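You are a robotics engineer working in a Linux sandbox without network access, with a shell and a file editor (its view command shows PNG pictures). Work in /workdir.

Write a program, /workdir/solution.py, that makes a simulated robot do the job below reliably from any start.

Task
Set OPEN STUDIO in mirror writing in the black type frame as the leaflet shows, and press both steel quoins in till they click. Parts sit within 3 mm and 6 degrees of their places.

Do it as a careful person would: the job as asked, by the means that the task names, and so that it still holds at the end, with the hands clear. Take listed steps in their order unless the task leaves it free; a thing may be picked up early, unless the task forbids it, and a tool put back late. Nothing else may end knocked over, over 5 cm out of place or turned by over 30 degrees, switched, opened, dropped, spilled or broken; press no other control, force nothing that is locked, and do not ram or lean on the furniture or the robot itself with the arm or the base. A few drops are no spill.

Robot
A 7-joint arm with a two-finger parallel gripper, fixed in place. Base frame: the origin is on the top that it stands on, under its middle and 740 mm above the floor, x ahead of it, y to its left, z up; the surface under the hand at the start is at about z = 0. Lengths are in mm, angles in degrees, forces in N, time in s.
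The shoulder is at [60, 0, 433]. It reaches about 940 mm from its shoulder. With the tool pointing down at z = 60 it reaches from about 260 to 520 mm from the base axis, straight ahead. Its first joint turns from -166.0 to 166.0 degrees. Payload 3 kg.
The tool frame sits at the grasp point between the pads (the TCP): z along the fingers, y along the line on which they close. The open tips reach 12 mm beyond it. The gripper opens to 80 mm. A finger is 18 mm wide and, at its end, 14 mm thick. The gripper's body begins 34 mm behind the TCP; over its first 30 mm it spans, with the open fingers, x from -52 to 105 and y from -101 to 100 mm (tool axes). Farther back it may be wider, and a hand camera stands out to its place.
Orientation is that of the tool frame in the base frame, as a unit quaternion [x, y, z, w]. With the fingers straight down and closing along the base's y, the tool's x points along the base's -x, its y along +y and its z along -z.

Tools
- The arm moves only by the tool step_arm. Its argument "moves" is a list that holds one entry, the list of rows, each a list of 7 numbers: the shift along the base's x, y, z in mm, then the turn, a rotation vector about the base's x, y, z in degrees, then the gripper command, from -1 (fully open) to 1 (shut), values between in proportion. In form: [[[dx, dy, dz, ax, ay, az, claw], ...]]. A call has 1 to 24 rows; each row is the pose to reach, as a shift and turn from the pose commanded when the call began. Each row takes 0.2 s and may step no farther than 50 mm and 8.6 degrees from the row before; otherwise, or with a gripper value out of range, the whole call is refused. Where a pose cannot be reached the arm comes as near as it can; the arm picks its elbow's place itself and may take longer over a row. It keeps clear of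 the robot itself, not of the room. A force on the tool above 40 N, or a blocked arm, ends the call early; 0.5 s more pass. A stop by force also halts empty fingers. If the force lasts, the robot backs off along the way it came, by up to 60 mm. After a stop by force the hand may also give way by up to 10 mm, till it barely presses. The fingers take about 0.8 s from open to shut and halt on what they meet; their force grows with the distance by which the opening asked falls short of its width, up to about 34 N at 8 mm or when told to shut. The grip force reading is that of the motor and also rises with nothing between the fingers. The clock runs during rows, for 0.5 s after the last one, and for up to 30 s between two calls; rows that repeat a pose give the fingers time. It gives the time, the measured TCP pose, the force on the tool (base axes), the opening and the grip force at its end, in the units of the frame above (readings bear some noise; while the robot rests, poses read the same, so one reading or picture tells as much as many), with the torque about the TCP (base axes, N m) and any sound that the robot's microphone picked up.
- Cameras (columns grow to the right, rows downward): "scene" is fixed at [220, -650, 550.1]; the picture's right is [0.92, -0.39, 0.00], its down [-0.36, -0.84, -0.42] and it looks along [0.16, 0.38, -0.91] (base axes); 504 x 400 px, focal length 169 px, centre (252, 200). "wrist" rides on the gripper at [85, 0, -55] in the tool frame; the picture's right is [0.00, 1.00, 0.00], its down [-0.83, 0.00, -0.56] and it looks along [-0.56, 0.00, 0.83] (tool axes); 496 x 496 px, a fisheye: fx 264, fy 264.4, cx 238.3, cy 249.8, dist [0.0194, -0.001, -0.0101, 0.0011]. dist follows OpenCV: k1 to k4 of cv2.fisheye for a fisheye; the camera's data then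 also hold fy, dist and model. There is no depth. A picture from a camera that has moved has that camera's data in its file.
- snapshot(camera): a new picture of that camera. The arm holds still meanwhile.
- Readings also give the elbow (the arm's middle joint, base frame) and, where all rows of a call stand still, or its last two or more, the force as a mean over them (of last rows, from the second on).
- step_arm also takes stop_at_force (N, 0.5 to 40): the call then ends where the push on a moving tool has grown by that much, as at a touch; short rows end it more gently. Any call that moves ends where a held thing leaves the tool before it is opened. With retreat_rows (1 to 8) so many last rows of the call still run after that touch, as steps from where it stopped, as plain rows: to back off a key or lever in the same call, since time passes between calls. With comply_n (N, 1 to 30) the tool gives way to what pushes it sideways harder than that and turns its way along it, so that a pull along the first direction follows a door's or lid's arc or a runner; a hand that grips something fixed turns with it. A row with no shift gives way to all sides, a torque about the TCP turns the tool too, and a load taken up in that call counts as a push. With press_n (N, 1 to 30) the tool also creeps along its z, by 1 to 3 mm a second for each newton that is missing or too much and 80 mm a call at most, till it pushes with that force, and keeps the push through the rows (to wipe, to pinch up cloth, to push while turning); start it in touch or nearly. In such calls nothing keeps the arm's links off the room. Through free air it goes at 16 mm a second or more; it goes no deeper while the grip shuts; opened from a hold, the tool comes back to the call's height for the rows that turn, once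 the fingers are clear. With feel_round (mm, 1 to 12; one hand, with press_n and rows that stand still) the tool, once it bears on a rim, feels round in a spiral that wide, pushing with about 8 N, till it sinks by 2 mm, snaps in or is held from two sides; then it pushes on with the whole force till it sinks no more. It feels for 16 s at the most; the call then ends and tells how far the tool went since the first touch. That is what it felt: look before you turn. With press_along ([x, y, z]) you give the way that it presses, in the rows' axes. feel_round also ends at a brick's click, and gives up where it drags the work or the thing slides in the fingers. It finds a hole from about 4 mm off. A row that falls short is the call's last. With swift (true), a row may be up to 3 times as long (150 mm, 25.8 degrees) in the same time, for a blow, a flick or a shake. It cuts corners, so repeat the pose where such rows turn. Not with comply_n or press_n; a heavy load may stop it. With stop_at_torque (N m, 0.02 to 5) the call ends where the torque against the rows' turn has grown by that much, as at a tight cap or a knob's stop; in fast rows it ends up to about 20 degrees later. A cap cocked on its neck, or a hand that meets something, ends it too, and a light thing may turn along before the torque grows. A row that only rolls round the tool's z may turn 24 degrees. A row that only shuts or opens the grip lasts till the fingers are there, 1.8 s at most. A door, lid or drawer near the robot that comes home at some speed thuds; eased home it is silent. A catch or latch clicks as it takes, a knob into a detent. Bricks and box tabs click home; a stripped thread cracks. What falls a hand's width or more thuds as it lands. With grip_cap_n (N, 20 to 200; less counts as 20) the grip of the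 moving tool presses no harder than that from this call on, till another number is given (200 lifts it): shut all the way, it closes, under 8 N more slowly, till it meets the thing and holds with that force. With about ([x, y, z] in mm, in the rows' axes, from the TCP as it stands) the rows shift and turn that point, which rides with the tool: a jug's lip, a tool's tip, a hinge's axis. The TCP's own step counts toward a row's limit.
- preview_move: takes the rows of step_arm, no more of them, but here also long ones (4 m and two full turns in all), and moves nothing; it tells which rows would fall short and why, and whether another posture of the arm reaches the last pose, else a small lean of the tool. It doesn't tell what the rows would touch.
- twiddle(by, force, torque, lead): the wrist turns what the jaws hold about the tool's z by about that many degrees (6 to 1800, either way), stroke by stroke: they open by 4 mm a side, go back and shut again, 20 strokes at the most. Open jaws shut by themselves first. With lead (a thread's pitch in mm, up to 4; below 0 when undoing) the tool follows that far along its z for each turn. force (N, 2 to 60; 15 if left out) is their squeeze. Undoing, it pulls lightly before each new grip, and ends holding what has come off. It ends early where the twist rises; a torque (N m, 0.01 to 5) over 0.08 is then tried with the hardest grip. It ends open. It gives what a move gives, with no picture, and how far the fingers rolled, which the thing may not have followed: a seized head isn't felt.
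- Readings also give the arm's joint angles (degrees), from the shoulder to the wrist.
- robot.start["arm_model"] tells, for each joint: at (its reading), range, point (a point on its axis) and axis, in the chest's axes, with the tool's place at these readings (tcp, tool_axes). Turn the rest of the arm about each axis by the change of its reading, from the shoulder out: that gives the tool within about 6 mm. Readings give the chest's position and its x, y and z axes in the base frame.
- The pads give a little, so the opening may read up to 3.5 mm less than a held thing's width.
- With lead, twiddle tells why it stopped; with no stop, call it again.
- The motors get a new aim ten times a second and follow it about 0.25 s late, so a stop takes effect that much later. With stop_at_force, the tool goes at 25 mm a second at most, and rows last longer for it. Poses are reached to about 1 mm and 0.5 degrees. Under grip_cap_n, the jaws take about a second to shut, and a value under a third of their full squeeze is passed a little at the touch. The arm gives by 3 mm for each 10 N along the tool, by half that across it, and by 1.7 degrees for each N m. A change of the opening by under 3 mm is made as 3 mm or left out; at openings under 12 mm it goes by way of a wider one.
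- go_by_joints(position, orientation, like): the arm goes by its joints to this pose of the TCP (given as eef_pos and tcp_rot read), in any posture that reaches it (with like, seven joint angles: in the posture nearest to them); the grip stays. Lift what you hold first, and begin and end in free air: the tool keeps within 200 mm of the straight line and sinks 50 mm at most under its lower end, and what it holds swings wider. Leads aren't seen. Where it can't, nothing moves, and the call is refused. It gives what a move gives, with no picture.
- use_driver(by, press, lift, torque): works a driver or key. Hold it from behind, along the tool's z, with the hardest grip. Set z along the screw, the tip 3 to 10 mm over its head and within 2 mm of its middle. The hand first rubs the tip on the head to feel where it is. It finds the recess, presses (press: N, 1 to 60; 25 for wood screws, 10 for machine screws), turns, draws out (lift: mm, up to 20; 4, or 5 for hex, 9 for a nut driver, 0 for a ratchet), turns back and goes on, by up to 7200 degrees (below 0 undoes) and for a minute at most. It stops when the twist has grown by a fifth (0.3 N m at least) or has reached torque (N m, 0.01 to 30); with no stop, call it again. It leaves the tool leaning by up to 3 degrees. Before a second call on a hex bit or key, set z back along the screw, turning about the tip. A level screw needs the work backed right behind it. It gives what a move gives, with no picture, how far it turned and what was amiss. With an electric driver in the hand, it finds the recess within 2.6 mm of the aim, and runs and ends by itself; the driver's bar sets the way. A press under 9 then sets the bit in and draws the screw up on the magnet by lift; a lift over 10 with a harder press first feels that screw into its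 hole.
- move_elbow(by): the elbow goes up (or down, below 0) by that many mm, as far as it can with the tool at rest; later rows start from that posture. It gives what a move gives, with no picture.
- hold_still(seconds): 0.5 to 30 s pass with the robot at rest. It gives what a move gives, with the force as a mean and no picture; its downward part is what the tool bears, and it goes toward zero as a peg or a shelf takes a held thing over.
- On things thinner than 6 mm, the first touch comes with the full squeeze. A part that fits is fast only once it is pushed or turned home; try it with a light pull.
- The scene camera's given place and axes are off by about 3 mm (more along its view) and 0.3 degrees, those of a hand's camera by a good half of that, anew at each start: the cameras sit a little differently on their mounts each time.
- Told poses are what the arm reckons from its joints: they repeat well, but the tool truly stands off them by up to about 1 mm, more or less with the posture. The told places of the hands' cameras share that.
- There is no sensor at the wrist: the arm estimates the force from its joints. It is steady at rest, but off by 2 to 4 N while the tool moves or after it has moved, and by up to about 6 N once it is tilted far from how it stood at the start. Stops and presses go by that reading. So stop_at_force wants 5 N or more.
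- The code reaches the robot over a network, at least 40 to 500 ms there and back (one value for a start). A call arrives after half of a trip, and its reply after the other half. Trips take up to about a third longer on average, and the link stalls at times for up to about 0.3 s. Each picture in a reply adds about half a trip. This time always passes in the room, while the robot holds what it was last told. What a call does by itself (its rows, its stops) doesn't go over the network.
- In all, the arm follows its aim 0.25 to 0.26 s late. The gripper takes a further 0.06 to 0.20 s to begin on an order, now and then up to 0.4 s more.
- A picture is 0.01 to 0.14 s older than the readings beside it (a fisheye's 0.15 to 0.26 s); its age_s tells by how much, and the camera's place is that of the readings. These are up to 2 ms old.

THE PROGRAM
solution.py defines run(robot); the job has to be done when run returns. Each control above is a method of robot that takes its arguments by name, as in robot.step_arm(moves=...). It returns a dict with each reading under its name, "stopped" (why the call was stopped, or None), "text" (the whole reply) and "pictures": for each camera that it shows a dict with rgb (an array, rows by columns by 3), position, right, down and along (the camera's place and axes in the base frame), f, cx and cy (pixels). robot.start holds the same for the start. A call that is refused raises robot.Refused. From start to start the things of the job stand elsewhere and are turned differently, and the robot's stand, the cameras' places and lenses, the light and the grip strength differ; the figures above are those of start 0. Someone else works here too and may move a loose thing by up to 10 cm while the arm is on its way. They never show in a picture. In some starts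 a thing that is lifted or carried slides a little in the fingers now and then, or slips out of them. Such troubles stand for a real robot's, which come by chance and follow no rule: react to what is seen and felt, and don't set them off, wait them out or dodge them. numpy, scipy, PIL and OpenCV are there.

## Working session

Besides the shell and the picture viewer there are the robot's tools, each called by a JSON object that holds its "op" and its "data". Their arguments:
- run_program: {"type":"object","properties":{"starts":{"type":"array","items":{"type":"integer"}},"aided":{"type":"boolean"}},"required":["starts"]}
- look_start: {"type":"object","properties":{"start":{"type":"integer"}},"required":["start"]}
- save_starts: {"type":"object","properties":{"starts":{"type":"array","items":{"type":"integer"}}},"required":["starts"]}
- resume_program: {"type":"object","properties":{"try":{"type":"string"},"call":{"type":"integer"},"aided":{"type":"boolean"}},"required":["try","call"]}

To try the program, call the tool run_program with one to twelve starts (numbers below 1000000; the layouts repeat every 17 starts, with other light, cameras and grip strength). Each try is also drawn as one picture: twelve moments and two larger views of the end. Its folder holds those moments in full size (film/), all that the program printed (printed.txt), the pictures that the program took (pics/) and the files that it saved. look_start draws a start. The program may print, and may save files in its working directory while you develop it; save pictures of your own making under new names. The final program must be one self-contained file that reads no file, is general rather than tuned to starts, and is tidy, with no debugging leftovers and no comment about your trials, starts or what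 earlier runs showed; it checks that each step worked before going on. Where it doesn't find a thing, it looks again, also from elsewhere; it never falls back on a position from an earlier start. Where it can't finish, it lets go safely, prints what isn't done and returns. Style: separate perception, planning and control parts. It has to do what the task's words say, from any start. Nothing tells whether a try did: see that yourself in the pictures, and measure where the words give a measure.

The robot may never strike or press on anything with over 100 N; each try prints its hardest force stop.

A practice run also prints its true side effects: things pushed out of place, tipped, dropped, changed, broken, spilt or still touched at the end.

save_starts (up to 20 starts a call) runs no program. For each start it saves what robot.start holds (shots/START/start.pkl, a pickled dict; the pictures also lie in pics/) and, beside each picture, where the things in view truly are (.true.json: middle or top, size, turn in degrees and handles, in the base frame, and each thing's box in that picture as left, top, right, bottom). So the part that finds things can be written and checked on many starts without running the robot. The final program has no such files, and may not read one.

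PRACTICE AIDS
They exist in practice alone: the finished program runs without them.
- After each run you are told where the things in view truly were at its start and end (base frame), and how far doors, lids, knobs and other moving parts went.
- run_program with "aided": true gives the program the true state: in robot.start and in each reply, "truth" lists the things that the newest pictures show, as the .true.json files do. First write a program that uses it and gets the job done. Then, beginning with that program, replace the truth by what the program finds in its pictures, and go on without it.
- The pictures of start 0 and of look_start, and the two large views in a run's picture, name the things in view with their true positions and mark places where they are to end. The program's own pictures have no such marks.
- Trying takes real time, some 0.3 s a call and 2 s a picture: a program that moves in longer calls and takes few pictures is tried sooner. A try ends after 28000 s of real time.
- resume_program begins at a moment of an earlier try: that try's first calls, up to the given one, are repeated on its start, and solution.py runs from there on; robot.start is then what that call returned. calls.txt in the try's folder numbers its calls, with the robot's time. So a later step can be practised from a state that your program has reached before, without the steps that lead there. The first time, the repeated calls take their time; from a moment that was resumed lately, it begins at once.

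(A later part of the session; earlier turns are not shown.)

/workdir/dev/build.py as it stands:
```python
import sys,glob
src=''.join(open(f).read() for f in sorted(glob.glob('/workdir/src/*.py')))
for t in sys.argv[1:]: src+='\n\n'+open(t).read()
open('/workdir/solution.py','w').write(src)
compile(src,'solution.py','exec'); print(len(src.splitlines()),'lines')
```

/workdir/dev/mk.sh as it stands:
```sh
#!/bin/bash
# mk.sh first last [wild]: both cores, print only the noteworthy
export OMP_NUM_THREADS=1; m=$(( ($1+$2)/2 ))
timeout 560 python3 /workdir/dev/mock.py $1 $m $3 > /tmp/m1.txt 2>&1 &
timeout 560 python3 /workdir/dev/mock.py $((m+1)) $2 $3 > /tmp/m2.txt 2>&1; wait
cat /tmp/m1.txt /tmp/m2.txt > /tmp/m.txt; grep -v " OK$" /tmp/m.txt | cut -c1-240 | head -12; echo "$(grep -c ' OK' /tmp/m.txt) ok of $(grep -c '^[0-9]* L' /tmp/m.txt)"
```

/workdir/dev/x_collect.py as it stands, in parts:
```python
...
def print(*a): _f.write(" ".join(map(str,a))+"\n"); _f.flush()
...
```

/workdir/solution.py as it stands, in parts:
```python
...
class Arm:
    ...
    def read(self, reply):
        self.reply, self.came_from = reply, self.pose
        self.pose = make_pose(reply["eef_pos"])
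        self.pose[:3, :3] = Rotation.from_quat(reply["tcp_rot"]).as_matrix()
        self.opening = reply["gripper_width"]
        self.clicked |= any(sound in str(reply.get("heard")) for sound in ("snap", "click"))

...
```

{"op": "run_program", "data": {"starts": [289,293,305], "aided": true}}

```text
start 289: the program ran to its end; ended at 952 s after 606 calls; force stops 0; side effects: none; picture: runs/036_start289/film.png
truly, at the start (base frame, mm): type frame middle [311.0, -456.0, 9.0], turned -89.0 degrees; leaf block middle [321.0, -280.0, 17.0], turned -90.0 degrees; letter o block middle [321.0, -200.0, 17.0], turned -91.0 degrees; letter p block middle [241.0, -201.0, 17.0], turned -94.0 degrees; letter e block middle [401.0, -280.0, 17.0], turned -86.0 degrees; letter n block middle [401.0, -200.0, 17.0], turned -95.0 degrees; leaf block middle [230.0, -640.0, 17.0], turned -90.0 degrees; letter s block middle [241.0, -281.0, 17.0], turned -86.0 degrees; letter t block middle [321.0, -120.0, 17.0], turned -94.0 degrees; letter u block middle [105.0, -710.0, 12.0], turned 114.0 degrees; letter d block middle [401.0, -120.0, 17.0], turned -89.0 degrees; letter i block middle [165.0, -210.0, 12.0], turned 157.0 degrees; letter o block middle [230.0, -760.0, 17.0], turned -91.0 degrees; narrow spacer bar middle [295.0, -705.0, 13.0], turned -90.0 degrees; wide spacer bar middle [345.0, -705.0, 13.0], turned -90.0 degrees; spring quoin middle [400.0, -650.0, 14.0], turned -90.0 degrees
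truly, at the end (base frame, mm): type frame middle [312.0, -457.0, 9.0], turned -89.0 degrees; leaf block middle [360.0, -525.0, 15.0], turned -89.0 degrees; letter o block middle [360.0, -497.0, 15.0], turned -89.0 degrees; letter p block middle [360.0, -468.0, 15.0], turned -89.0 degrees; letter e block middle [359.0, -445.0, 15.0], turned -89.0 degrees; letter n block middle [359.0, -417.0, 15.0], turned -89.0 degrees; leaf block middle [358.0, -389.0, 15.0], turned -89.0 degrees; letter s block middle [306.0, -523.0, 15.0], turned -89.0 degrees; letter t block middle [306.0, -497.0, 15.0], turned -89.0 degrees; letter u block middle [306.0, -471.0, 15.0], turned -89.0 degrees; letter d block middle [305.0, -441.0, 15.0], turned -89.0 degrees; letter i block middle [305.0, -419.0, 15.0], turned 91.0 degrees; letter o block middle [305.0, -396.0, 15.0], turned -89.0 degrees; narrow spacer bar middle [332.0, -457.0, 11.0], turned -89.0 degrees; wide spacer bar middle [276.0, -457.0, 11.0], turned -89.0 degrees; spring quoin middle [256.0, -496.0, 12.0], turned -89.0 degrees
OPEN STUDIO is set and both quoins have clicked.

start 293: the program ran to its end; ended at 971 s after 579 calls; force stops 0; side effects: none; picture: runs/036_start293/film.png
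truly, at the start (base frame, mm): type frame middle [338.0, -458.0, 9.0], turned 166.0 degrees; leaf block middle [315.0, -280.0, 17.0], turned -90.0 degrees; letter o block middle [315.0, -200.0, 17.0], turned -91.0 degrees; letter p block middle [235.0, -200.0, 17.0], turned -94.0 degrees; letter e block middle [395.0, -280.0, 17.0], turned -86.0 degrees; letter n block middle [395.0, -200.0, 17.0], turned -95.0 degrees; leaf block middle [230.0, -640.0, 17.0], turned -90.0 degrees; letter s block middle [235.0, -280.0, 17.0], turned -86.0 degrees; letter t block middle [315.0, -120.0, 17.0], turned -94.0 degrees; letter u block middle [221.0, -741.0, 17.0], turned 82.0 degrees; letter d block middle [395.0, -120.0, 17.0], turned -89.0 degrees; letter i block middle [224.0, -151.0, 17.0], turned 178.0 degrees; letter o block middle [69.0, -723.0, 12.0], turned 174.0 degrees; narrow spacer bar middle [295.0, -705.0, 13.0], turned -90.0 degrees; wide spacer bar middle [345.0, -705.0, 13.0], turned -90.0 degrees; spring quoin middle [400.0, -650.0, 14.0], turned -90.0 degrees
truly, at the end (base frame, mm): type frame middle [338.0, -459.0, 9.0], turned 165.0 degrees; leaf block middle [259.0, -488.0, 15.0], turned -15.0 degrees; letter o block middle [286.0, -495.0, 15.0], turned 165.0 degrees; letter p block middle [314.0, -502.0, 15.0], turned 165.0 degrees; letter e block middle [336.0, -508.0, 15.0], turned 165.0 degrees; letter n block middle [363.0, -515.0, 15.0], turned 165.0 degrees; leaf block middle [390.0, -522.0, 15.0], turned -15.0 degrees; letter s block middle [275.0, -436.0, 15.0], turned 165.0 degrees; letter t block middle [300.0, -442.0, 15.0], turned 165.0 degrees; letter u block middle [326.0, -449.0, 15.0], turned 165.0 degrees; letter d block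 middle [355.0, -456.0, 15.0], turned 165.0 degrees; letter i block middle [376.0, -462.0, 15.0], turned 165.0 degrees; letter o block middle [399.0, -468.0, 15.0], turned 165.0 degrees; narrow spacer bar middle [332.0, -479.0, 11.0], turned -15.0 degrees; wide spacer bar middle [347.0, -424.0, 11.0], turned -15.0 degrees; spring quoin middle [314.0, -394.0, 12.0], turned -15.0 degrees
Trying again, as there is no room to turn the narrow spacer over.
OPEN STUDIO is set and both quoins have clicked.

start 305: the program ran to its end; ended at 1131 s after 644 calls; force stops 0; side effects: none; picture: runs/036_start305/film.png
truly, at the start (base frame, mm): type frame middle [525.0, -119.0, 9.0], turned 108.0 degrees; leaf block middle [421.0, 25.0, 17.0], turned -45.0 degrees; letter o block middle [364.0, 81.0, 17.0], turned -46.0 degrees; letter p block middle [308.0, 25.0, 17.0], turned -49.0 degrees; letter e block middle [477.0, 82.0, 17.0], turned -41.0 degrees; letter n block middle [421.0, 138.0, 17.0], turned -50.0 degrees; leaf block middle [615.0, -290.0, 17.0], turned -45.0 degrees; letter s block middle [364.0, -32.0, 17.0], turned -41.0 degrees; letter t block middle [308.0, 138.0, 17.0], turned -49.0 degrees; letter u block middle [564.0, -444.0, 12.0], turned -150.0 degrees; letter d block middle [364.0, 195.0, 17.0], turned -44.0 degrees; letter i block middle [240.0, 59.0, 17.0], turned -165.0 degrees; letter o block middle [692.0, -326.0, 17.0], turned -129.0 degrees; narrow spacer bar middle [707.0, -290.0, 13.0], turned -45.0 degrees; wide spacer bar middle [743.0, -254.0, 13.0], turned -45.0 degrees; spring quoin middle [743.0, -176.0, 14.0], turned -45.0 degrees
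truly, at the end (base frame, mm): type frame middle [574.0, -83.0, 9.0], turned 108.0 degrees; leaf block middle [508.0, -33.0, 15.0], turned -72.0 degrees; letter o block middle [516.0, -58.0, 15.0], turned -72.0 degrees; letter p block middle [525.0, -86.0, 15.0], turned 108.0 degrees; letter e block middle [532.0, -108.0, 15.0], turned 108.0 degrees; letter n block middle [541.0, -135.0, 15.0], turned 108.0 degrees; leaf block middle [550.0, -162.0, 15.0], turned -72.0 degrees; letter s block middle [560.0, -18.0, 15.0], turned 108.0 degrees; letter t block middle [568.0, -43.0, 15.0], turned 108.0 degrees; letter u block middle [576.0, -68.0, 15.0], turned 108.0 degrees; letter d block middle [585.0, -96.0, 15.0], turned 108.0 degrees; letter i block middle [592.0, -117.0, 15.0], turned 108.0 degrees; letter o block middle [599.0, -140.0, 15.0], turned -72.0 degrees; narrow spacer bar middle [555.0, -90.0, 11.0], turned -72.0 degrees; wide spacer bar middle [608.0, -73.0, 11.0], turned -72.0 degrees; spring quoin middle [616.0, -29.0, 12.0], turned -72.0 degrees
Trying again, as the frame was not where it had been.
Trying again, as the quoin part met something in the frame.
OPEN STUDIO is set and both quoins have clicked.
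```

```bash
cd /workdir; for s in 289 293 305; do echo == $s; sed -n '/FORCED/,/== place 7/p' runs/036_start$s/dev.txt | cut -c1-110 | grep -E "TROUBLE|turn_over [F0-9-]|lower|FORGET|grasp.*w 1[0-9]\.[0-9] *$" | awk '!/grasp/ || (++n%2)' | head -16; done; grep -B3 -A6 "TROUBLE the frame" runs/036_start305/dev.txt | cut -c1-120 | head -14
```

```text
== 289
231  396s lower F53.7,-74.8,32.9 f -1.3,-0.9,2.8 w 11.2 STOP stopped in row 16: GUARD  
232  397s turn_over F53.7,-74.7,32.8 f -1.3,-0.7,2.0 w 36.2   
233  402s turn_over F53.9,-96.3,32.5 f -0.8,-0.2,1.1 w 36.2   
243  414s grasp 216.4,-560.0,15.6 f -0.4,-0.2,2.9 w 15.5   
249  428s lower 284.2,-640.4,21.2 f -3.0,1.2,3.5 w 15.5   
259  439s grasp 284.8,-691.1,20.4 f 0.0,-0.9,3.4 w 15.5   
265  453s lower F54.9,-74.7,32.0 f -0.7,-0.6,2.6 w 15.5 STOP stopped in row 15: GUARD  
266  454s turn_over F54.8,-74.7,31.9 f -0.7,-0.7,2.2 w 36.5   
267  459s turn_over F53.6,-96.8,32.1 f -0.7,-0.1,0.2 w 36.5   
276  470s grasp 222.5,-567.8,15.5 f -0.3,0.5,1.9 w 11.2   
282  483s lower 283.6,-639.8,20.8 f -0.2,0.5,4.5 w 11.2   
293  496s grasp 282.4,-694.2,21.0 f 0.6,-1.3,2.6 w 11.2   
300  507s lower F-0.0,-10.8,19.7 f 1.7,-0.5,5.2 w 11.0   
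== 293
254  477s lower 285.5,-692.0,22.9 f 0.2,0.8,7.6 w 11.0   
TROUBLE there is no room to turn the narrow spacer over
265  490s grasp 285.6,-691.9,20.9 f -0.2,-0.2,1.0 w 11.2   
271  500s lower F0.3,-10.2,18.9 f -0.3,0.7,2.3 w 11.2   
== 305
252  461s lower 769.9,-281.5,37.1 f 0.5,0.0,1.3 w 11.2 STOP stopped in row 14: GUARD  
253  462s turn_over 769.1,-282.7,36.9 f 0.4,-0.6,2.5 w 36.1   
254  467s turn_over 753.0,-299.9,36.1 f -0.1,1.8,1.1 w 36.1   
263  480s grasp 793.7,-331.7,24.3 f 0.2,0.8,0.4 w 15.4   
269  496s lower 412.4,34.7,24.1 f 1.7,-0.9,1.0 w 15.4   
280  512s grasp 400.6,84.9,20.8 f -1.2,0.1,2.1 w 15.6   
286  527s lower 770.3,-282.2,37.1 f 1.2,0.4,3.0 w 15.6 STOP stopped in row 15: GUARD  
287  528s turn_over 770.3,-282.3,37.0 f 1.2,0.3,2.9 w 35.5   
288  533s turn_over 753.6,-298.7,37.2 f 0.4,0.4,2.1 w 35.5   
297  546s grasp 793.7,-330.3,23.5 f -1.0,0.1,1.3 w 11.2   
303  562s lower 412.7,34.8,23.5 f -0.7,-0.3,1.7 w 11.2 STOP stopped in row 14: GUARD  
314  578s grasp 398.4,84.6,21.1 f 0.4,-1.5,1.8 w 11.2   
321  590s lower F1.3,-12.0,19.2 f -1.6,1.6,0.0 w 11.2   
53  snap 12 visit/find_frame_again
   frame (573.8,-82.9,-0.0|108.1) 0.92
   FRAMEMOVED (18.6,-58.4,-0.0|0.2)
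TROUBLE the frame was not where it had been
55  122s go F64.8,28.9,56.3 f -0.5,1.3,0.7 w 42.0   [-14, 38, 6, 136, -27, 8, -91]
56  123s move_elbow F64.6,28.8,56.6 f -0.5,1.5,0.8 w 42.0   [-14, 38, 6, 136, -27, 8, -91]
57  snap 13 inspect_frame/hover_over
   held leaf (-0.1,0.4,-0.1|-0.0,0.0,0.0) 1.00
58  125s land F65.4,27.7,48.0 f 1.3,0.7,0.6 w 42.0   
59  128s lower F65.4,27.9,20.1 f 1.1,0.2,0.9 w 42.0   
```

```bash
cd /workdir; cp -r src src_bak8; python3 dev/build.py; python3 - <<'EOF'
import ast,re
s=open('/workdir/solution.py').read(); t=ast.parse(s)
names=set()
for n in ast.walk(t):
    if isinstance(n,(ast.FunctionDef,ast.ClassDef)): names.add(n.name)
    if isinstance(n,ast.Name) and isinstance(n.ctx,ast.Store): names.add(n.id)
    if isinstance(n,ast.alias): names.add((n.asname or n.name))
    if isinstance(n,ast.Attribute) and isinstance(n.ctx,ast.Store): names.add(n.attr)
    if isinstance(n,ast.arg): names.add(n.arg)
print('used once:',[x for x in sorted(names) if len(re.findall(r'\b'+re.escape(x)+r'\b',s))<2])
print([l for l in s.splitlines() if re.search(r'truth|open\(|pickle|start \d|trial|debug|earlier|note\(',l) or len(l)>100])
EOF
bash dev/mk.sh 0 33; md5sum solution.py
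```

```text
2258 lines
used once: ['__add__', 'run']
[]
6 L6 18s 477 OK quoin did not click x1;
34 ok of 34
e1c0cd3355d25da088f52b6038e2b856  solution.py
```

{"op": "run_program", "data": {"starts": [318,319,320,321,322,323,324,325,326,327,328,334]}}

```text
start 318: the program ran to its end; ended at 923 s after 549 calls; force stops 0; side effects: none; picture: runs/037_start318/film.png
truly, at the start (base frame, mm): type frame middle [458.0, -45.0, 9.0], turned 35.0 degrees; leaf block middle [357.0, 93.0, 17.0], turned -49.0 degrees; letter o block middle [304.0, 153.0, 17.0], turned -50.0 degrees; letter p block middle [255.0, 77.0, 17.0], turned -74.0 degrees; letter e block middle [417.0, 145.0, 17.0], turned -45.0 degrees; letter n block middle [364.0, 205.0, 17.0], turned -54.0 degrees; leaf block middle [530.0, -220.0, 17.0], turned -48.0 degrees; letter s block middle [297.0, 40.0, 17.0], turned -45.0 degrees; letter t block middle [251.0, 213.0, 17.0], turned -53.0 degrees; letter u block middle [554.0, -370.0, 12.0], turned -125.0 degrees; letter d block middle [311.0, 266.0, 17.0], turned -48.0 degrees; letter i block middle [200.0, 169.0, 17.0], turned -77.0 degrees; letter o block middle [639.0, -340.0, 17.0], turned -132.0 degrees; narrow spacer bar middle [622.0, -225.0, 13.0], turned -48.0 degrees; wide spacer bar middle [660.0, -192.0, 13.0], turned -48.0 degrees; spring quoin middle [664.0, -114.0, 14.0], turned -48.0 degrees
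truly, at the end (base frame, mm): type frame middle [458.0, -45.0, 9.0], turned 35.0 degrees; leaf block middle [487.0, 34.0, 15.0], turned -145.0 degrees; letter o block middle [464.0, 18.0, 15.0], turned -145.0 degrees; letter p block middle [441.0, 2.0, 15.0], turned 35.0 degrees; letter e block middle [421.0, -12.0, 15.0], turned 35.0 degrees; letter n block middle [399.0, -28.0, 15.0], turned 35.0 degrees; leaf block middle [375.0, -44.0, 15.0], turned 35.0 degrees; letter s block middle [516.0, -12.0, 15.0], turned 35.0 degrees; letter t block middle [495.0, -27.0, 15.0], turned 35.0 degrees; letter u block middle [473.0, -42.0, 15.0], turned 35.0 degrees; letter d block middle [449.0, -59.0, 15.0], turned 35.0 degrees; letter i block middle [431.0, -72.0, 15.0], turned -145.0 degrees; letter o block middle [411.0, -86.0, 15.0], turned -145.0 degrees; narrow spacer bar middle [446.0, -28.0, 11.0], turned 35.0 degrees; wide spacer bar middle [478.0, -74.0, 11.0], turned 35.0 degrees; spring quoin middle [522.0, -69.0, 12.0], turned 35.0 degrees
Trying again, as the quoin part met something in the frame.
OPEN STUDIO is set and both quoins have clicked.

start 319: the program ran to its end; ended at 1069 s after 616 calls; force stops 0; side effects: none; picture: runs/037_start319/film.png
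truly, at the start (base frame, mm): type frame middle [448.0, 335.0, 9.0], turned 84.0 degrees; leaf block middle [280.0, 315.0, 17.0], turned 0.0 degrees; letter o block middle [200.0, 315.0, 17.0], turned -1.0 degrees; letter p block middle [178.0, 257.0, 17.0], turned 5.0 degrees; letter e block middle [280.0, 395.0, 17.0], turned 4.0 degrees; letter n block middle [200.0, 395.0, 17.0], turned -5.0 degrees; leaf block middle [640.0, 230.0, 17.0], turned 0.0 degrees; letter s block middle [280.0, 235.0, 17.0], turned 4.0 degrees; letter t block middle [120.0, 315.0, 17.0], turned -4.0 degrees; letter u block middle [788.0, 239.0, 17.0], turned 55.0 degrees; letter d block middle [120.0, 395.0, 17.0], turned 1.0 degrees; letter i block middle [96.0, 230.0, 17.0], turned 124.0 degrees; letter o block middle [722.0, 135.0, 12.0], turned 105.0 degrees; narrow spacer bar middle [705.0, 295.0, 13.0], turned 0.0 degrees; wide spacer bar middle [705.0, 345.0, 13.0], turned 0.0 degrees; spring quoin middle [650.0, 400.0, 14.0], turned 0.0 degrees
truly, at the end (base frame, mm): type frame middle [447.0, 336.0, 9.0], turned 84.0 degrees; leaf block middle [407.0, 409.0, 15.0], turned -96.0 degrees; letter o block middle [404.0, 382.0, 15.0], turned -96.0 degrees; letter p block middle [401.0, 353.0, 15.0], turned 84.0 degrees; letter e block middle [399.0, 330.0, 15.0], turned 84.0 degrees; letter n block middle [396.0, 302.0, 15.0], turned 84.0 degrees; leaf block middle [393.0, 274.0, 15.0], turned 84.0 degrees; letter s block middle [461.0, 401.0, 15.0], turned 84.0 degrees; letter t block middle [458.0, 376.0, 15.0], turned 84.0 degrees; letter u block middle [455.0, 349.0, 15.0], turned 84.0 degrees; letter d block middle [452.0, 320.0, 15.0], turned 84.0 degrees; letter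 i block middle [450.0, 297.0, 15.0], turned 84.0 degrees; letter o block middle [447.0, 273.0, 15.0], turned 84.0 degrees; narrow spacer bar middle [427.0, 339.0, 11.0], turned 84.0 degrees; wide spacer bar middle [482.0, 332.0, 11.0], turned -96.0 degrees; spring quoin middle [508.0, 369.0, 12.0], turned 84.0 degrees
Trying again, as the quoin part slipped out.
OPEN STUDIO is set and both quoins have clicked.

start 320: the program ran to its end; ended at 8 s after 23 calls; force stops 0; side effects: none; picture: runs/037_start320/film.png
truly, at the start (base frame, mm): type frame middle [99.0, 534.0, 9.0], turned 44.0 degrees; leaf block middle [-25.0, 421.0, 17.0], turned 45.0 degrees; letter o block middle [-81.0, 364.0, 17.0], turned 44.0 degrees; letter p block middle [-6.0, 317.0, 17.0], turned 0.0 degrees; letter e block middle [-81.0, 477.0, 17.0], turned 49.0 degrees; letter n block middle [-138.0, 421.0, 17.0], turned 40.0 degrees; leaf block middle [290.0, 615.0, 17.0], turned 45.0 degrees; letter s block middle [32.0, 364.0, 17.0], turned 49.0 degrees; letter t block middle [-138.0, 308.0, 17.0], turned 41.0 degrees; letter u block middle [423.0, 629.0, 12.0], turned -67.0 degrees; letter d block middle [-194.0, 364.0, 17.0], turned 46.0 degrees; letter i block middle [-81.0, 251.0, 17.0], turned 40.0 degrees; letter o block middle [404.0, 730.0, 17.0], turned 163.0 degrees; narrow spacer bar middle [290.0, 707.0, 13.0], turned 45.0 degrees; wide spacer bar middle [255.0, 742.0, 13.0], turned 45.0 degrees; spring quoin middle [177.0, 742.0, 14.0], turned 45.0 degrees
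truly, at the end (base frame, mm): type frame middle [99.0, 534.0, 9.0], turned 44.0 degrees; leaf block middle [-25.0, 421.0, 17.0], turned 45.0 degrees; letter o block middle [-81.0, 364.0, 17.0], turned 44.0 degrees; letter p block middle [-6.0, 317.0, 17.0], turned 0.0 degrees; letter e block middle [-81.0, 477.0, 17.0], turned 49.0 degrees; letter n block middle [-138.0, 421.0, 17.0], turned 40.0 degrees; leaf block middle [290.0, 615.0, 17.0], turned 45.0 degrees; letter s block middle [32.0, 364.0, 17.0], turned 49.0 degrees; letter t block middle [-138.0, 308.0, 17.0], turned 41.0 degrees; letter u block middle [423.0, 629.0, 12.0], turned -67.0 degrees; letter d block middle [-194.0, 364.0, 17.0], turned 46.0 degrees; letter i block middle [-81.0, 251.0, 17.0], turned 40.0 degrees; letter o block middle [404.0, 730.0, 17.0], turned 163.0 degrees; narrow spacer bar middle [290.0, 707.0, 13.0], turned 45.0 degrees; wide spacer bar middle [255.0, 742.0, 13.0], turned 45.0 degrees; spring quoin middle [177.0, 742.0, 14.0], turned 45.0 degrees
Stopped: the trays, the frame or the leaflet were not found.
Not done: leaf, O, P, E, N, leaf, narrow spacer, S, T, U, D, I, O, wide spacer, quoin, quoin

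start 321: the program ran to its end; ended at 770 s after 518 calls; force stops 1, the hardest at 40 N; side effects: none; picture: runs/037_start321/film.png
truly, at the start (base frame, mm): type frame middle [330.0, -83.0, 9.0], turned -88.0 degrees; leaf block middle [315.0, 120.0, 17.0], turned -90.0 degrees; letter o block middle [315.0, 200.0, 17.0], turned -91.0 degrees; letter p block middle [242.0, 234.0, 17.0], turned -79.0 degrees; letter e block middle [395.0, 120.0, 17.0], turned -86.0 degrees; letter n block middle [395.0, 200.0, 17.0], turned -95.0 degrees; leaf block middle [230.0, -240.0, 17.0], turned -90.0 degrees; letter s block middle [235.0, 120.0, 17.0], turned -86.0 degrees; letter t block middle [315.0, 280.0, 17.0], turned -94.0 degrees; letter u block middle [149.0, -314.0, 12.0], turned 75.0 degrees; letter d block middle [395.0, 280.0, 17.0], turned -89.0 degrees; letter i block middle [253.0, 184.0, 17.0], turned 131.0 degrees; letter o block middle [252.0, -422.0, 17.0], turned -158.0 degrees; narrow spacer bar middle [295.0, -305.0, 13.0], turned -90.0 degrees; wide spacer bar middle [345.0, -305.0, 13.0], turned -90.0 degrees; spring quoin middle [400.0, -250.0, 14.0], turned -90.0 degrees
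truly, at the end (base frame, mm): type frame middle [330.0, -83.0, 9.0], turned -88.0 degrees; leaf block middle [380.0, -150.0, 15.0], turned -88.0 degrees; letter o block middle [379.0, -123.0, 15.0], turned -88.0 degrees; letter p block middle [378.0, -94.0, 15.0], turned -88.0 degrees; letter e block middle [377.0, -70.0, 15.0], turned -88.0 degrees; letter n block middle [376.0, -43.0, 15.0], turned -88.0 degrees; leaf block middle [375.0, -15.0, 15.0], turned -88.0 degrees; letter s block middle [326.0, -150.0, 15.0], turned -88.0 degrees; letter t block middle [325.0, -124.0, 15.0], turned -88.0 degrees; letter u block middle [324.0, -98.0, 15.0], turned -88.0 degrees; letter d block middle [323.0, -68.0, 15.0], turned -88.0 degrees; letter i block middle [322.0, -46.0, 15.0], turned 92.0 degrees; letter o block middle [321.0, -23.0, 15.0], turned -88.0 degrees; narrow spacer bar middle [351.0, -82.0, 11.0], turned -88.0 degrees; wide spacer bar middle [295.0, -85.0, 11.0], turned -88.0 degrees; spring quoin middle [275.0, -125.0, 12.0], turned -88.0 degrees
OPEN STUDIO is set and both quoins have clicked.

start 322: the program ran to its end; ended at 943 s after 599 calls; force stops 0; side effects: none; picture: runs/037_start322/film.png
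truly, at the start (base frame, mm): type frame middle [525.0, -119.0, 9.0], turned 108.0 degrees; leaf block middle [421.0, 25.0, 17.0], turned -45.0 degrees; letter o block middle [364.0, 81.0, 17.0], turned -46.0 degrees; letter p block middle [308.0, 25.0, 17.0], turned -49.0 degrees; letter e block middle [477.0, 82.0, 17.0], turned -41.0 degrees; letter n block middle [421.0, 138.0, 17.0], turned -50.0 degrees; leaf block middle [615.0, -290.0, 17.0], turned -45.0 degrees; letter s block middle [364.0, -32.0, 17.0], turned -41.0 degrees; letter t block middle [308.0, 138.0, 17.0], turned -49.0 degrees; letter u block middle [564.0, -444.0, 12.0], turned -150.0 degrees; letter d block middle [364.0, 195.0, 17.0], turned -44.0 degrees; letter i block middle [240.0, 59.0, 17.0], turned -165.0 degrees; letter o block middle [692.0, -326.0, 17.0], turned -129.0 degrees; narrow spacer bar middle [707.0, -290.0, 13.0], turned -45.0 degrees; wide spacer bar middle [743.0, -254.0, 13.0], turned -45.0 degrees; spring quoin middle [743.0, -176.0, 14.0], turned -45.0 degrees
truly, at the end (base frame, mm): type frame middle [525.0, -119.0, 9.0], turned 108.0 degrees; leaf block middle [458.0, -68.0, 15.0], turned -72.0 degrees; letter o block middle [467.0, -94.0, 15.0], turned -72.0 degrees; letter p block middle [476.0, -121.0, 15.0], turned 108.0 degrees; letter e block middle [483.0, -144.0, 15.0], turned 108.0 degrees; letter n block middle [491.0, -170.0, 15.0], turned 108.0 degrees; leaf block middle [500.0, -197.0, 15.0], turned -72.0 degrees; letter s block middle [511.0, -54.0, 15.0], turned 108.0 degrees; letter t block middle [518.0, -78.0, 15.0], turned 108.0 degrees; letter u block middle [527.0, -103.0, 15.0], turned 108.0 degrees; letter d block middle [536.0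, -132.0, 15.0], turned 108.0 degrees; letter i block middle [542.0, -153.0, 15.0], turned 108.0 degrees; letter o block middle [549.0, -175.0, 15.0], turned -72.0 degrees; narrow spacer bar middle [505.0, -126.0, 11.0], turned -72.0 degrees; wide spacer bar middle [558.0, -107.0, 11.0], turned -72.0 degrees; spring quoin middle [567.0, -64.0, 12.0], turned -72.0 degrees
Trying again, as the quoin part met something in the frame.
Trying again, as the quoin part slipped out.
Trying again, as the quoin part met something in the frame.
OPEN STUDIO is set and both quoins have clicked.

start 323: the program ran to its end; ended at 841 s after 539 calls; force stops 0; side effects: none; picture: runs/037_start323/film.png
truly, at the start (base frame, mm): type frame middle [311.0, -456.0, 9.0], turned -89.0 degrees; leaf block middle [321.0, -280.0, 17.0], turned -90.0 degrees; letter o block middle [321.0, -200.0, 17.0], turned -91.0 degrees; letter p block middle [241.0, -201.0, 17.0], turned -94.0 degrees; letter e block middle [401.0, -280.0, 17.0], turned -86.0 degrees; letter n block middle [401.0, -200.0, 17.0], turned -95.0 degrees; leaf block middle [230.0, -640.0, 17.0], turned -90.0 degrees; letter s block middle [241.0, -281.0, 17.0], turned -86.0 degrees; letter t block middle [321.0, -120.0, 17.0], turned -94.0 degrees; letter u block middle [105.0, -710.0, 12.0], turned 114.0 degrees; letter d block middle [401.0, -120.0, 17.0], turned -89.0 degrees; letter i block middle [165.0, -210.0, 12.0], turned 157.0 degrees; letter o block middle [230.0, -760.0, 17.0], turned -91.0 degrees; narrow spacer bar middle [295.0, -705.0, 13.0], turned -90.0 degrees; wide spacer bar middle [345.0, -705.0, 13.0], turned -90.0 degrees; spring quoin middle [400.0, -650.0,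 14.0], turned -90.0 degrees
truly, at the end (base frame, mm): type frame middle [312.0, -457.0, 9.0], turned -89.0 degrees; leaf block middle [361.0, -524.0, 15.0], turned -89.0 degrees; letter o block middle [360.0, -497.0, 15.0], turned -89.0 degrees; letter p block middle [360.0, -468.0, 15.0], turned -89.0 degrees; letter e block middle [359.0, -445.0, 15.0], turned -89.0 degrees; letter n block middle [359.0, -417.0, 15.0], turned -89.0 degrees; leaf block middle [358.0, -388.0, 15.0], turned -89.0 degrees; letter s block middle [307.0, -523.0, 15.0], turned -89.0 degrees; letter t block middle [306.0, -497.0, 15.0], turned -89.0 degrees; letter u block middle [306.0, -471.0, 15.0], turned -89.0 degrees; letter d block middle [305.0, -441.0, 15.0], turned -89.0 degrees; letter i block middle [305.0, -418.0, 15.0], turned 91.0 degrees; letter o block middle [305.0, -395.0, 15.0], turned -89.0 degrees; narrow spacer bar middle [333.0, -456.0, 11.0], turned -89.0 degrees; wide spacer bar middle [277.0, -457.0, 11.0], turned -89.0 degrees; spring quoin middle [256.0, -496.0, 12.0], turned -89.0 degrees
OPEN STUDIO is set and both quoins have clicked.

start 324: the program ran to its end; ended at 844 s after 552 calls; force stops 0; side effects: none; picture: runs/037_start324/film.png
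truly, at the start (base frame, mm): type frame middle [457.0, 306.0, 9.0], turned 61.0 degrees; leaf block middle [280.0, 315.0, 17.0], turned 0.0 degrees; letter o block middle [200.0, 315.0, 17.0], turned -1.0 degrees; letter p block middle [200.0, 235.0, 17.0], turned -4.0 degrees; letter e block middle [280.0, 395.0, 17.0], turned 4.0 degrees; letter n block middle [200.0, 395.0, 17.0], turned -5.0 degrees; leaf block middle [643.0, 233.0, 17.0], turned 1.0 degrees; letter s block middle [280.0, 235.0, 17.0], turned 4.0 degrees; letter t block middle [120.0, 315.0, 17.0], turned -4.0 degrees; letter u block middle [703.0, 234.0, 17.0], turned 2.0 degrees; letter d block middle [120.0, 395.0, 17.0], turned 1.0 degrees; letter i block middle [96.0, 254.0, 17.0], turned 55.0 degrees; letter o block middle [743.0, 142.0, 12.0], turned 101.0 degrees; narrow spacer bar middle [706.0, 299.0, 13.0], turned 1.0 degrees; wide spacer bar middle [705.0, 349.0, 13.0], turned 1.0 degrees; spring quoin middle [649.0, 403.0, 14.0], turned 1.0 degrees
truly, at the end (base frame, mm): type frame middle [456.0, 308.0, 9.0], turned 61.0 degrees; leaf block middle [447.0, 391.0, 15.0], turned 61.0 degrees; letter o block middle [434.0, 367.0, 15.0], turned 61.0 degrees; letter p block middle [420.0, 341.0, 15.0], turned 61.0 degrees; letter e block middle [409.0, 321.0, 15.0], turned 61.0 degrees; letter n block middle [396.0, 296.0, 15.0], turned 61.0 degrees; leaf block middle [382.0, 271.0, 15.0], turned 61.0 degrees; letter s block middle [494.0, 363.0, 15.0], turned 62.0 degrees; letter t block middle [481.0, 340.0, 15.0], turned 61.0 degrees; letter u block middle [468.0, 317.0, 15.0], turned 61.0 degrees; letter d block middle [454.0, 291.0, 15.0], turned 61.0 degrees; letter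 i block middle [444.0, 271.0, 15.0], turned -119.0 degrees; letter o block middle [432.0, 250.0, 15.0], turned 61.0 degrees; narrow spacer bar middle [438.0, 318.0, 11.0], turned 61.0 degrees; wide spacer bar middle [488.0, 291.0, 11.0], turned 61.0 degrees; spring quoin middle [525.0, 315.0, 12.0], turned 62.0 degrees
OPEN STUDIO is set and both quoins have clicked.

start 325: the program ran to its end; ended at 977 s after 526 calls; force stops 0; side effects: none; picture: runs/037_start325/film.png
truly, at the start (base frame, mm): type frame middle [449.0, 274.0, 9.0], turned 97.0 degrees; leaf block middle [289.0, 322.0, 17.0], turned -3.0 degrees; letter o block middle [209.0, 326.0, 17.0], turned -4.0 degrees; letter p block middle [206.0, 246.0, 17.0], turned -6.0 degrees; letter e block middle [292.0, 402.0, 17.0], turned 1.0 degrees; letter n block middle [212.0, 406.0, 17.0], turned -7.0 degrees; leaf block middle [640.0, 221.0, 17.0], turned 2.0 degrees; letter s block middle [286.0, 243.0, 17.0], turned 2.0 degrees; letter t block middle [129.0, 329.0, 17.0], turned -7.0 degrees; letter u block middle [813.0, 248.0, 17.0], turned 43.0 degrees; letter d block middle [133.0, 409.0, 17.0], turned -1.0 degrees; letter i block middle [148.0, 260.0, 17.0], turned 144.0 degrees; letter o block middle [725.0, 127.0, 12.0], turned 70.0 degrees; narrow spacer bar middle [703.0, 288.0, 13.0], turned 2.0 degrees; wide spacer bar middle [701.0, 338.0, 13.0], turned 2.0 degrees; spring quoin middle [644.0, 391.0, 14.0], turned 2.0 degrees
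truly, at the end (base frame, mm): type frame middle [448.0, 274.0, 9.0], turned 97.0 degrees; leaf block middle [392.0, 337.0, 15.0], turned -83.0 degrees; letter o block middle [395.0, 310.0, 15.0], turned -83.0 degrees; letter p block middle [399.0, 281.0, 15.0], turned 97.0 degrees; letter e block middle [401.0, 258.0, 15.0], turned 97.0 degrees; letter n block middle [405.0, 230.0, 15.0], turned 97.0 degrees; leaf block middle [408.0, 202.0, 15.0], turned 97.0 degrees; letter s block middle [446.0, 341.0, 15.0], turned 97.0 degrees; letter t block middle [449.0, 315.0, 15.0], turned 97.0 degrees; letter u block middle [452.0, 289.0, 15.0], turned 97.0 degrees; letter d block middle [456.0, 259.0, 15.0], turned 97.0 degrees; letter i block middle [458.0, 237.0, 15.0], turned 97.0 degrees; letter o block middle [461.0, 214.0, 15.0], turned 97.0 degrees; narrow spacer bar middle [427.0, 272.0, 11.0], turned 97.0 degrees; wide spacer bar middle [483.0, 279.0, 11.0], turned -83.0 degrees; spring quoin middle [499.0, 320.0, 12.0], turned -83.0 degrees
Trying again, as the quoin part met something in the frame.
OPEN STUDIO is set and both quoins have clicked.

start 326: the program ran to its end; ended at 811 s after 532 calls; force stops 0; side effects: none; picture: runs/037_start326/film.png
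truly, at the start (base frame, mm): type frame middle [355.0, -54.0, 9.0], turned -92.0 degrees; leaf block middle [328.0, 117.0, 17.0], turned -89.0 degrees; letter o block middle [326.0, 197.0, 17.0], turned -90.0 degrees; letter p block middle [246.0, 195.0, 17.0], turned -92.0 degrees; letter e block middle [408.0, 119.0, 17.0], turned -85.0 degrees; letter n block middle [406.0, 199.0, 17.0], turned -93.0 degrees; leaf block middle [217.0, -242.0, 17.0], turned -87.0 degrees; letter s block middle [248.0, 115.0, 17.0], turned -85.0 degrees; letter t block middle [324.0, 277.0, 17.0], turned -93.0 degrees; letter u block middle [221.0, -302.0, 17.0], turned -86.0 degrees; letter d block middle [404.0, 279.0, 17.0], turned -87.0 degrees; letter i block middle [212.0, 293.0, 17.0], turned -178.0 degrees; letter o block middle [243.0, -357.0, 17.0], turned -16.0 degrees; narrow spacer bar middle [286.0, -304.0, 13.0], turned -87.0 degrees; wide spacer bar middle [336.0, -301.0, 13.0], turned -87.0 degrees; spring quoin middle [388.0, -243.0, 14.0], turned -87.0 degrees
truly, at the end (base frame, mm): type frame middle [355.0, -53.0, 9.0], turned -92.0 degrees; leaf block middle [401.0, -124.0, 15.0], turned -92.0 degrees; letter o block middle [402.0, -96.0, 15.0], turned -92.0 degrees; letter p block middle [403.0, -67.0, 15.0], turned -92.0 degrees; letter e block middle [404.0, -44.0, 15.0], turned -92.0 degrees; letter n block middle [404.0, -16.0, 15.0], turned -92.0 degrees; leaf block middle [405.0, 12.0, 15.0], turned -92.0 degrees; letter s block middle [347.0, -120.0, 15.0], turned -92.0 degrees; letter t block middle [348.0, -94.0, 15.0], turned -92.0 degrees; letter u block middle [349.0, -67.0, 15.0], turned -92.0 degrees; letter d block middle [350.0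, -38.0, 15.0], turned -92.0 degrees; letter i block middle [350.0, -15.0, 15.0], turned 88.0 degrees; letter o block middle [351.0, 8.0, 15.0], turned 88.0 degrees; narrow spacer bar middle [376.0, -55.0, 11.0], turned -92.0 degrees; wide spacer bar middle [320.0, -53.0, 11.0], turned -92.0 degrees; spring quoin middle [298.0, -91.0, 12.0], turned -92.0 degrees
Trying again, as the E part was not where it had been.
OPEN STUDIO is set and both quoins have clicked.

start 327: the program ran to its end; ended at 886 s after 566 calls; force stops 0; side effects: none; picture: runs/037_start327/film.png
truly, at the start (base frame, mm): type frame middle [338.0, -458.0, 9.0], turned 166.0 degrees; leaf block middle [315.0, -280.0, 17.0], turned -90.0 degrees; letter o block middle [315.0, -200.0, 17.0], turned -91.0 degrees; letter p block middle [235.0, -200.0, 17.0], turned -94.0 degrees; letter e block middle [395.0, -280.0, 17.0], turned -86.0 degrees; letter n block middle [395.0, -200.0, 17.0], turned -95.0 degrees; leaf block middle [230.0, -640.0, 17.0], turned -90.0 degrees; letter s block middle [235.0, -280.0, 17.0], turned -86.0 degrees; letter t block middle [315.0, -120.0, 17.0], turned -94.0 degrees; letter u block middle [221.0, -741.0, 17.0], turned 82.0 degrees; letter d block middle [395.0, -120.0, 17.0], turned -89.0 degrees; letter i block middle [224.0, -151.0, 17.0], turned 178.0 degrees; letter o block middle [69.0, -723.0, 12.0], turned 174.0 degrees; narrow spacer bar middle [295.0, -705.0, 13.0], turned -90.0 degrees; wide spacer bar middle [345.0, -705.0, 13.0], turned -90.0 degrees; spring quoin middle [400.0, -650.0, 14.0], turned -90.0 degrees
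truly, at the end (base frame, mm): type frame middle [337.0, -458.0, 9.0], turned 166.0 degrees; leaf block middle [258.0, -488.0, 15.0], turned 166.0 degrees; letter o block middle [285.0, -494.0, 15.0], turned -14.0 degrees; letter p block middle [313.0, -502.0, 15.0], turned 166.0 degrees; letter e block middle [336.0, -507.0, 15.0], turned 166.0 degrees; letter n block middle [362.0, -514.0, 15.0], turned 166.0 degrees; leaf block middle [391.0, -521.0, 15.0], turned -14.0 degrees; letter s block middle [274.0, -436.0, 15.0], turned 166.0 degrees; letter t block middle [299.0, -442.0, 15.0], turned 166.0 degrees; letter u block middle [325.0, -449.0, 15.0], turned 166.0 degrees; letter d block middle [354.0, -456.0, 15.0], turned 166.0 degrees; letter i block middle [375.0, -462.0, 15.0], turned 166.0 degrees; letter o block middle [398.0, -467.0, 15.0], turned 166.0 degrees; narrow spacer bar middle [331.0, -478.0, 11.0], turned -14.0 degrees; wide spacer bar middle [346.0, -424.0, 11.0], turned -14.0 degrees; spring quoin middle [313.0, -394.0, 12.0], turned -15.0 degrees
OPEN STUDIO is set and both quoins have clicked.

start 328: the program ran to its end; ended at 924 s after 520 calls; force stops 0; side effects: none; picture: runs/037_start328/film.png
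truly, at the start (base frame, mm): type frame middle [366.0, -448.0, 9.0], turned -87.0 degrees; leaf block middle [315.0, -280.0, 17.0], turned -90.0 degrees; letter o block middle [315.0, -200.0, 17.0], turned -91.0 degrees; letter p block middle [235.0, -200.0, 17.0], turned -94.0 degrees; letter e block middle [395.0, -280.0, 17.0], turned -86.0 degrees; letter n block middle [395.0, -200.0, 17.0], turned -95.0 degrees; leaf block middle [232.0, -647.0, 17.0], turned -89.0 degrees; letter s block middle [235.0, -280.0, 17.0], turned -86.0 degrees; letter t block middle [315.0, -120.0, 17.0], turned -94.0 degrees; letter u block middle [233.0, -707.0, 17.0], turned -88.0 degrees; letter d block middle [395.0, -120.0, 17.0], turned -89.0 degrees; letter i block middle [215.0, -154.0, 17.0], turned 53.0 degrees; letter o block middle [145.0, -747.0, 12.0], turned -86.0 degrees; narrow spacer bar middle [299.0, -710.0, 13.0], turned -89.0 degrees; wide spacer bar middle [349.0, -709.0, 13.0], turned -89.0 degrees; spring quoin middle [402.0, -652.0, 14.0], turned -89.0 degrees
truly, at the end (base frame, mm): type frame middle [367.0, -448.0, 9.0], turned -87.0 degrees; leaf block middle [419.0, -514.0, 15.0], turned -87.0 degrees; letter o block middle [417.0, -487.0, 15.0], turned -87.0 degrees; letter p block middle [416.0, -458.0, 15.0], turned -87.0 degrees; letter e block middle [414.0, -435.0, 15.0], turned -87.0 degrees; letter n block middle [413.0, -407.0, 15.0], turned -87.0 degrees; leaf block middle [411.0, -377.0, 15.0], turned -87.0 degrees; letter s block middle [365.0, -515.0, 15.0], turned -87.0 degrees; letter t block middle [363.0, -489.0, 15.0], turned -87.0 degrees; letter u block middle [362.0, -463.0, 15.0], turned -87.0 degrees; letter d block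 middle [360.0, -433.0, 15.0], turned -87.0 degrees; letter i block middle [359.0, -411.0, 15.0], turned 93.0 degrees; letter o block middle [358.0, -387.0, 15.0], turned -87.0 degrees; narrow spacer bar middle [388.0, -447.0, 11.0], turned -87.0 degrees; wide spacer bar middle [332.0, -451.0, 11.0], turned -87.0 degrees; spring quoin middle [313.0, -490.0, 12.0], turned -87.0 degrees
OPEN STUDIO is set and both quoins have clicked.

start 334: the program ran to its end; ended at 1100 s after 638 calls; force stops 1, the hardest at 40 N; side effects: none; picture: runs/037_start334/film.png
truly, at the start (base frame, mm): type frame middle [274.0, 198.0, 9.0], turned 60.0 degrees; leaf block middle [138.0, 308.0, 17.0], turned -45.0 degrees; letter o block middle [81.0, 364.0, 17.0], turned -46.0 degrees; letter p block middle [25.0, 308.0, 17.0], turned -49.0 degrees; letter e block middle [194.0, 364.0, 17.0], turned -41.0 degrees; letter n block middle [138.0, 421.0, 17.0], turned -50.0 degrees; leaf block middle [332.0, -7.0, 17.0], turned -45.0 degrees; letter s block middle [81.0, 251.0, 17.0], turned -41.0 degrees; letter t block middle [25.0, 421.0, 17.0], turned -49.0 degrees; letter u block middle [313.0, -113.0, 12.0], turned -71.0 degrees; letter d block middle [81.0, 477.0, 17.0], turned -44.0 degrees; letter i block middle [-38.0, 339.0, 17.0], turned 24.0 degrees; letter o block middle [459.0, -108.0, 17.0], turned 69.0 degrees; narrow spacer bar middle [424.0, -7.0, 13.0], turned -45.0 degrees; wide spacer bar middle [460.0, 28.0, 13.0], turned -45.0 degrees; spring quoin middle [460.0, 106.0, 14.0], turned -45.0 degrees
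truly, at the end (base frame, mm): type frame middle [273.0, 199.0, 9.0], turned 60.0 degrees; leaf block middle [266.0, 283.0, 15.0], turned -120.0 degrees; letter o block middle [253.0, 259.0, 15.0], turned -120.0 degrees; letter p block middle [238.0, 234.0, 15.0], turned 60.0 degrees; letter e block middle [226.0, 214.0, 15.0], turned 60.0 degrees; letter n block middle [212.0, 190.0, 15.0], turned 60.0 degrees; leaf block middle [198.0, 165.0, 15.0], turned 60.0 degrees; letter s block middle [312.0, 253.0, 15.0], turned 60.0 degrees; letter t block middle [299.0, 231.0, 15.0], turned 60.0 degrees; letter u block middle [286.0, 208.0, 15.0], turned 60.0 degrees; letter d block middle [271.0, 183.0, 15.0], turned 60.0 degrees; letter i block middle [259.0, 163.0, 15.0], turned -120.0 degrees; letter o block middle [247.0, 143.0, 15.0], turned 60.0 degrees; narrow spacer bar middle [255.0, 209.0, 11.0], turned 60.0 degrees; wide spacer bar middle [304.0, 182.0, 11.0], turned 60.0 degrees; spring quoin middle [342.0, 205.0, 12.0], turned 59.0 degrees
Trying again, as the I part was not where it had been.
Trying again, as the I part slipped out.
Trying again, as the fingers met something beside the I part.
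Trying again, as the O part slipped out.
OPEN STUDIO is set and both quoins have clicked.
```

```bash
cd /workdir; cat runs/037_start320/calls.txt | cut -c1-220 | head -40; cat runs/037_start320/printed.txt | head -30; ls runs/037_start320 runs/037_start320/pics
```

```text
1 1.4 s step_arm
2 1.8 s preview_move
3 1.9 s preview_move
4 2.1 s preview_move
5 2.3 s preview_move
6 2.5 s preview_move
7 2.6 s preview_move
8 2.8 s preview_move
9 2.9 s preview_move
10 3.1 s preview_move
11 3.2 s preview_move
12 3.3 s preview_move
13 3.5 s preview_move
14 3.7 s preview_move
15 3.8 s preview_move
16 4.0 s preview_move
17 4.2 s preview_move
18 4.4 s preview_move
19 4.7 s preview_move
20 4.9 s preview_move
21 5.7 s preview_move
22 6.8 s preview_move
23 7.8 s step_arm
Stopped: the trays, the frame or the leaflet were not found.
Not done: leaf, O, P, E, N, leaf, narrow spacer, S, T, U, D, I, O, wide spacer, quoin, quoin
runs/037_start320:
calls.txt
film
film.png
pics
printed.txt
solution.py

runs/037_start320/pics:
000_scene.json
000_scene.png
000_wrist.json
000_wrist.png
```

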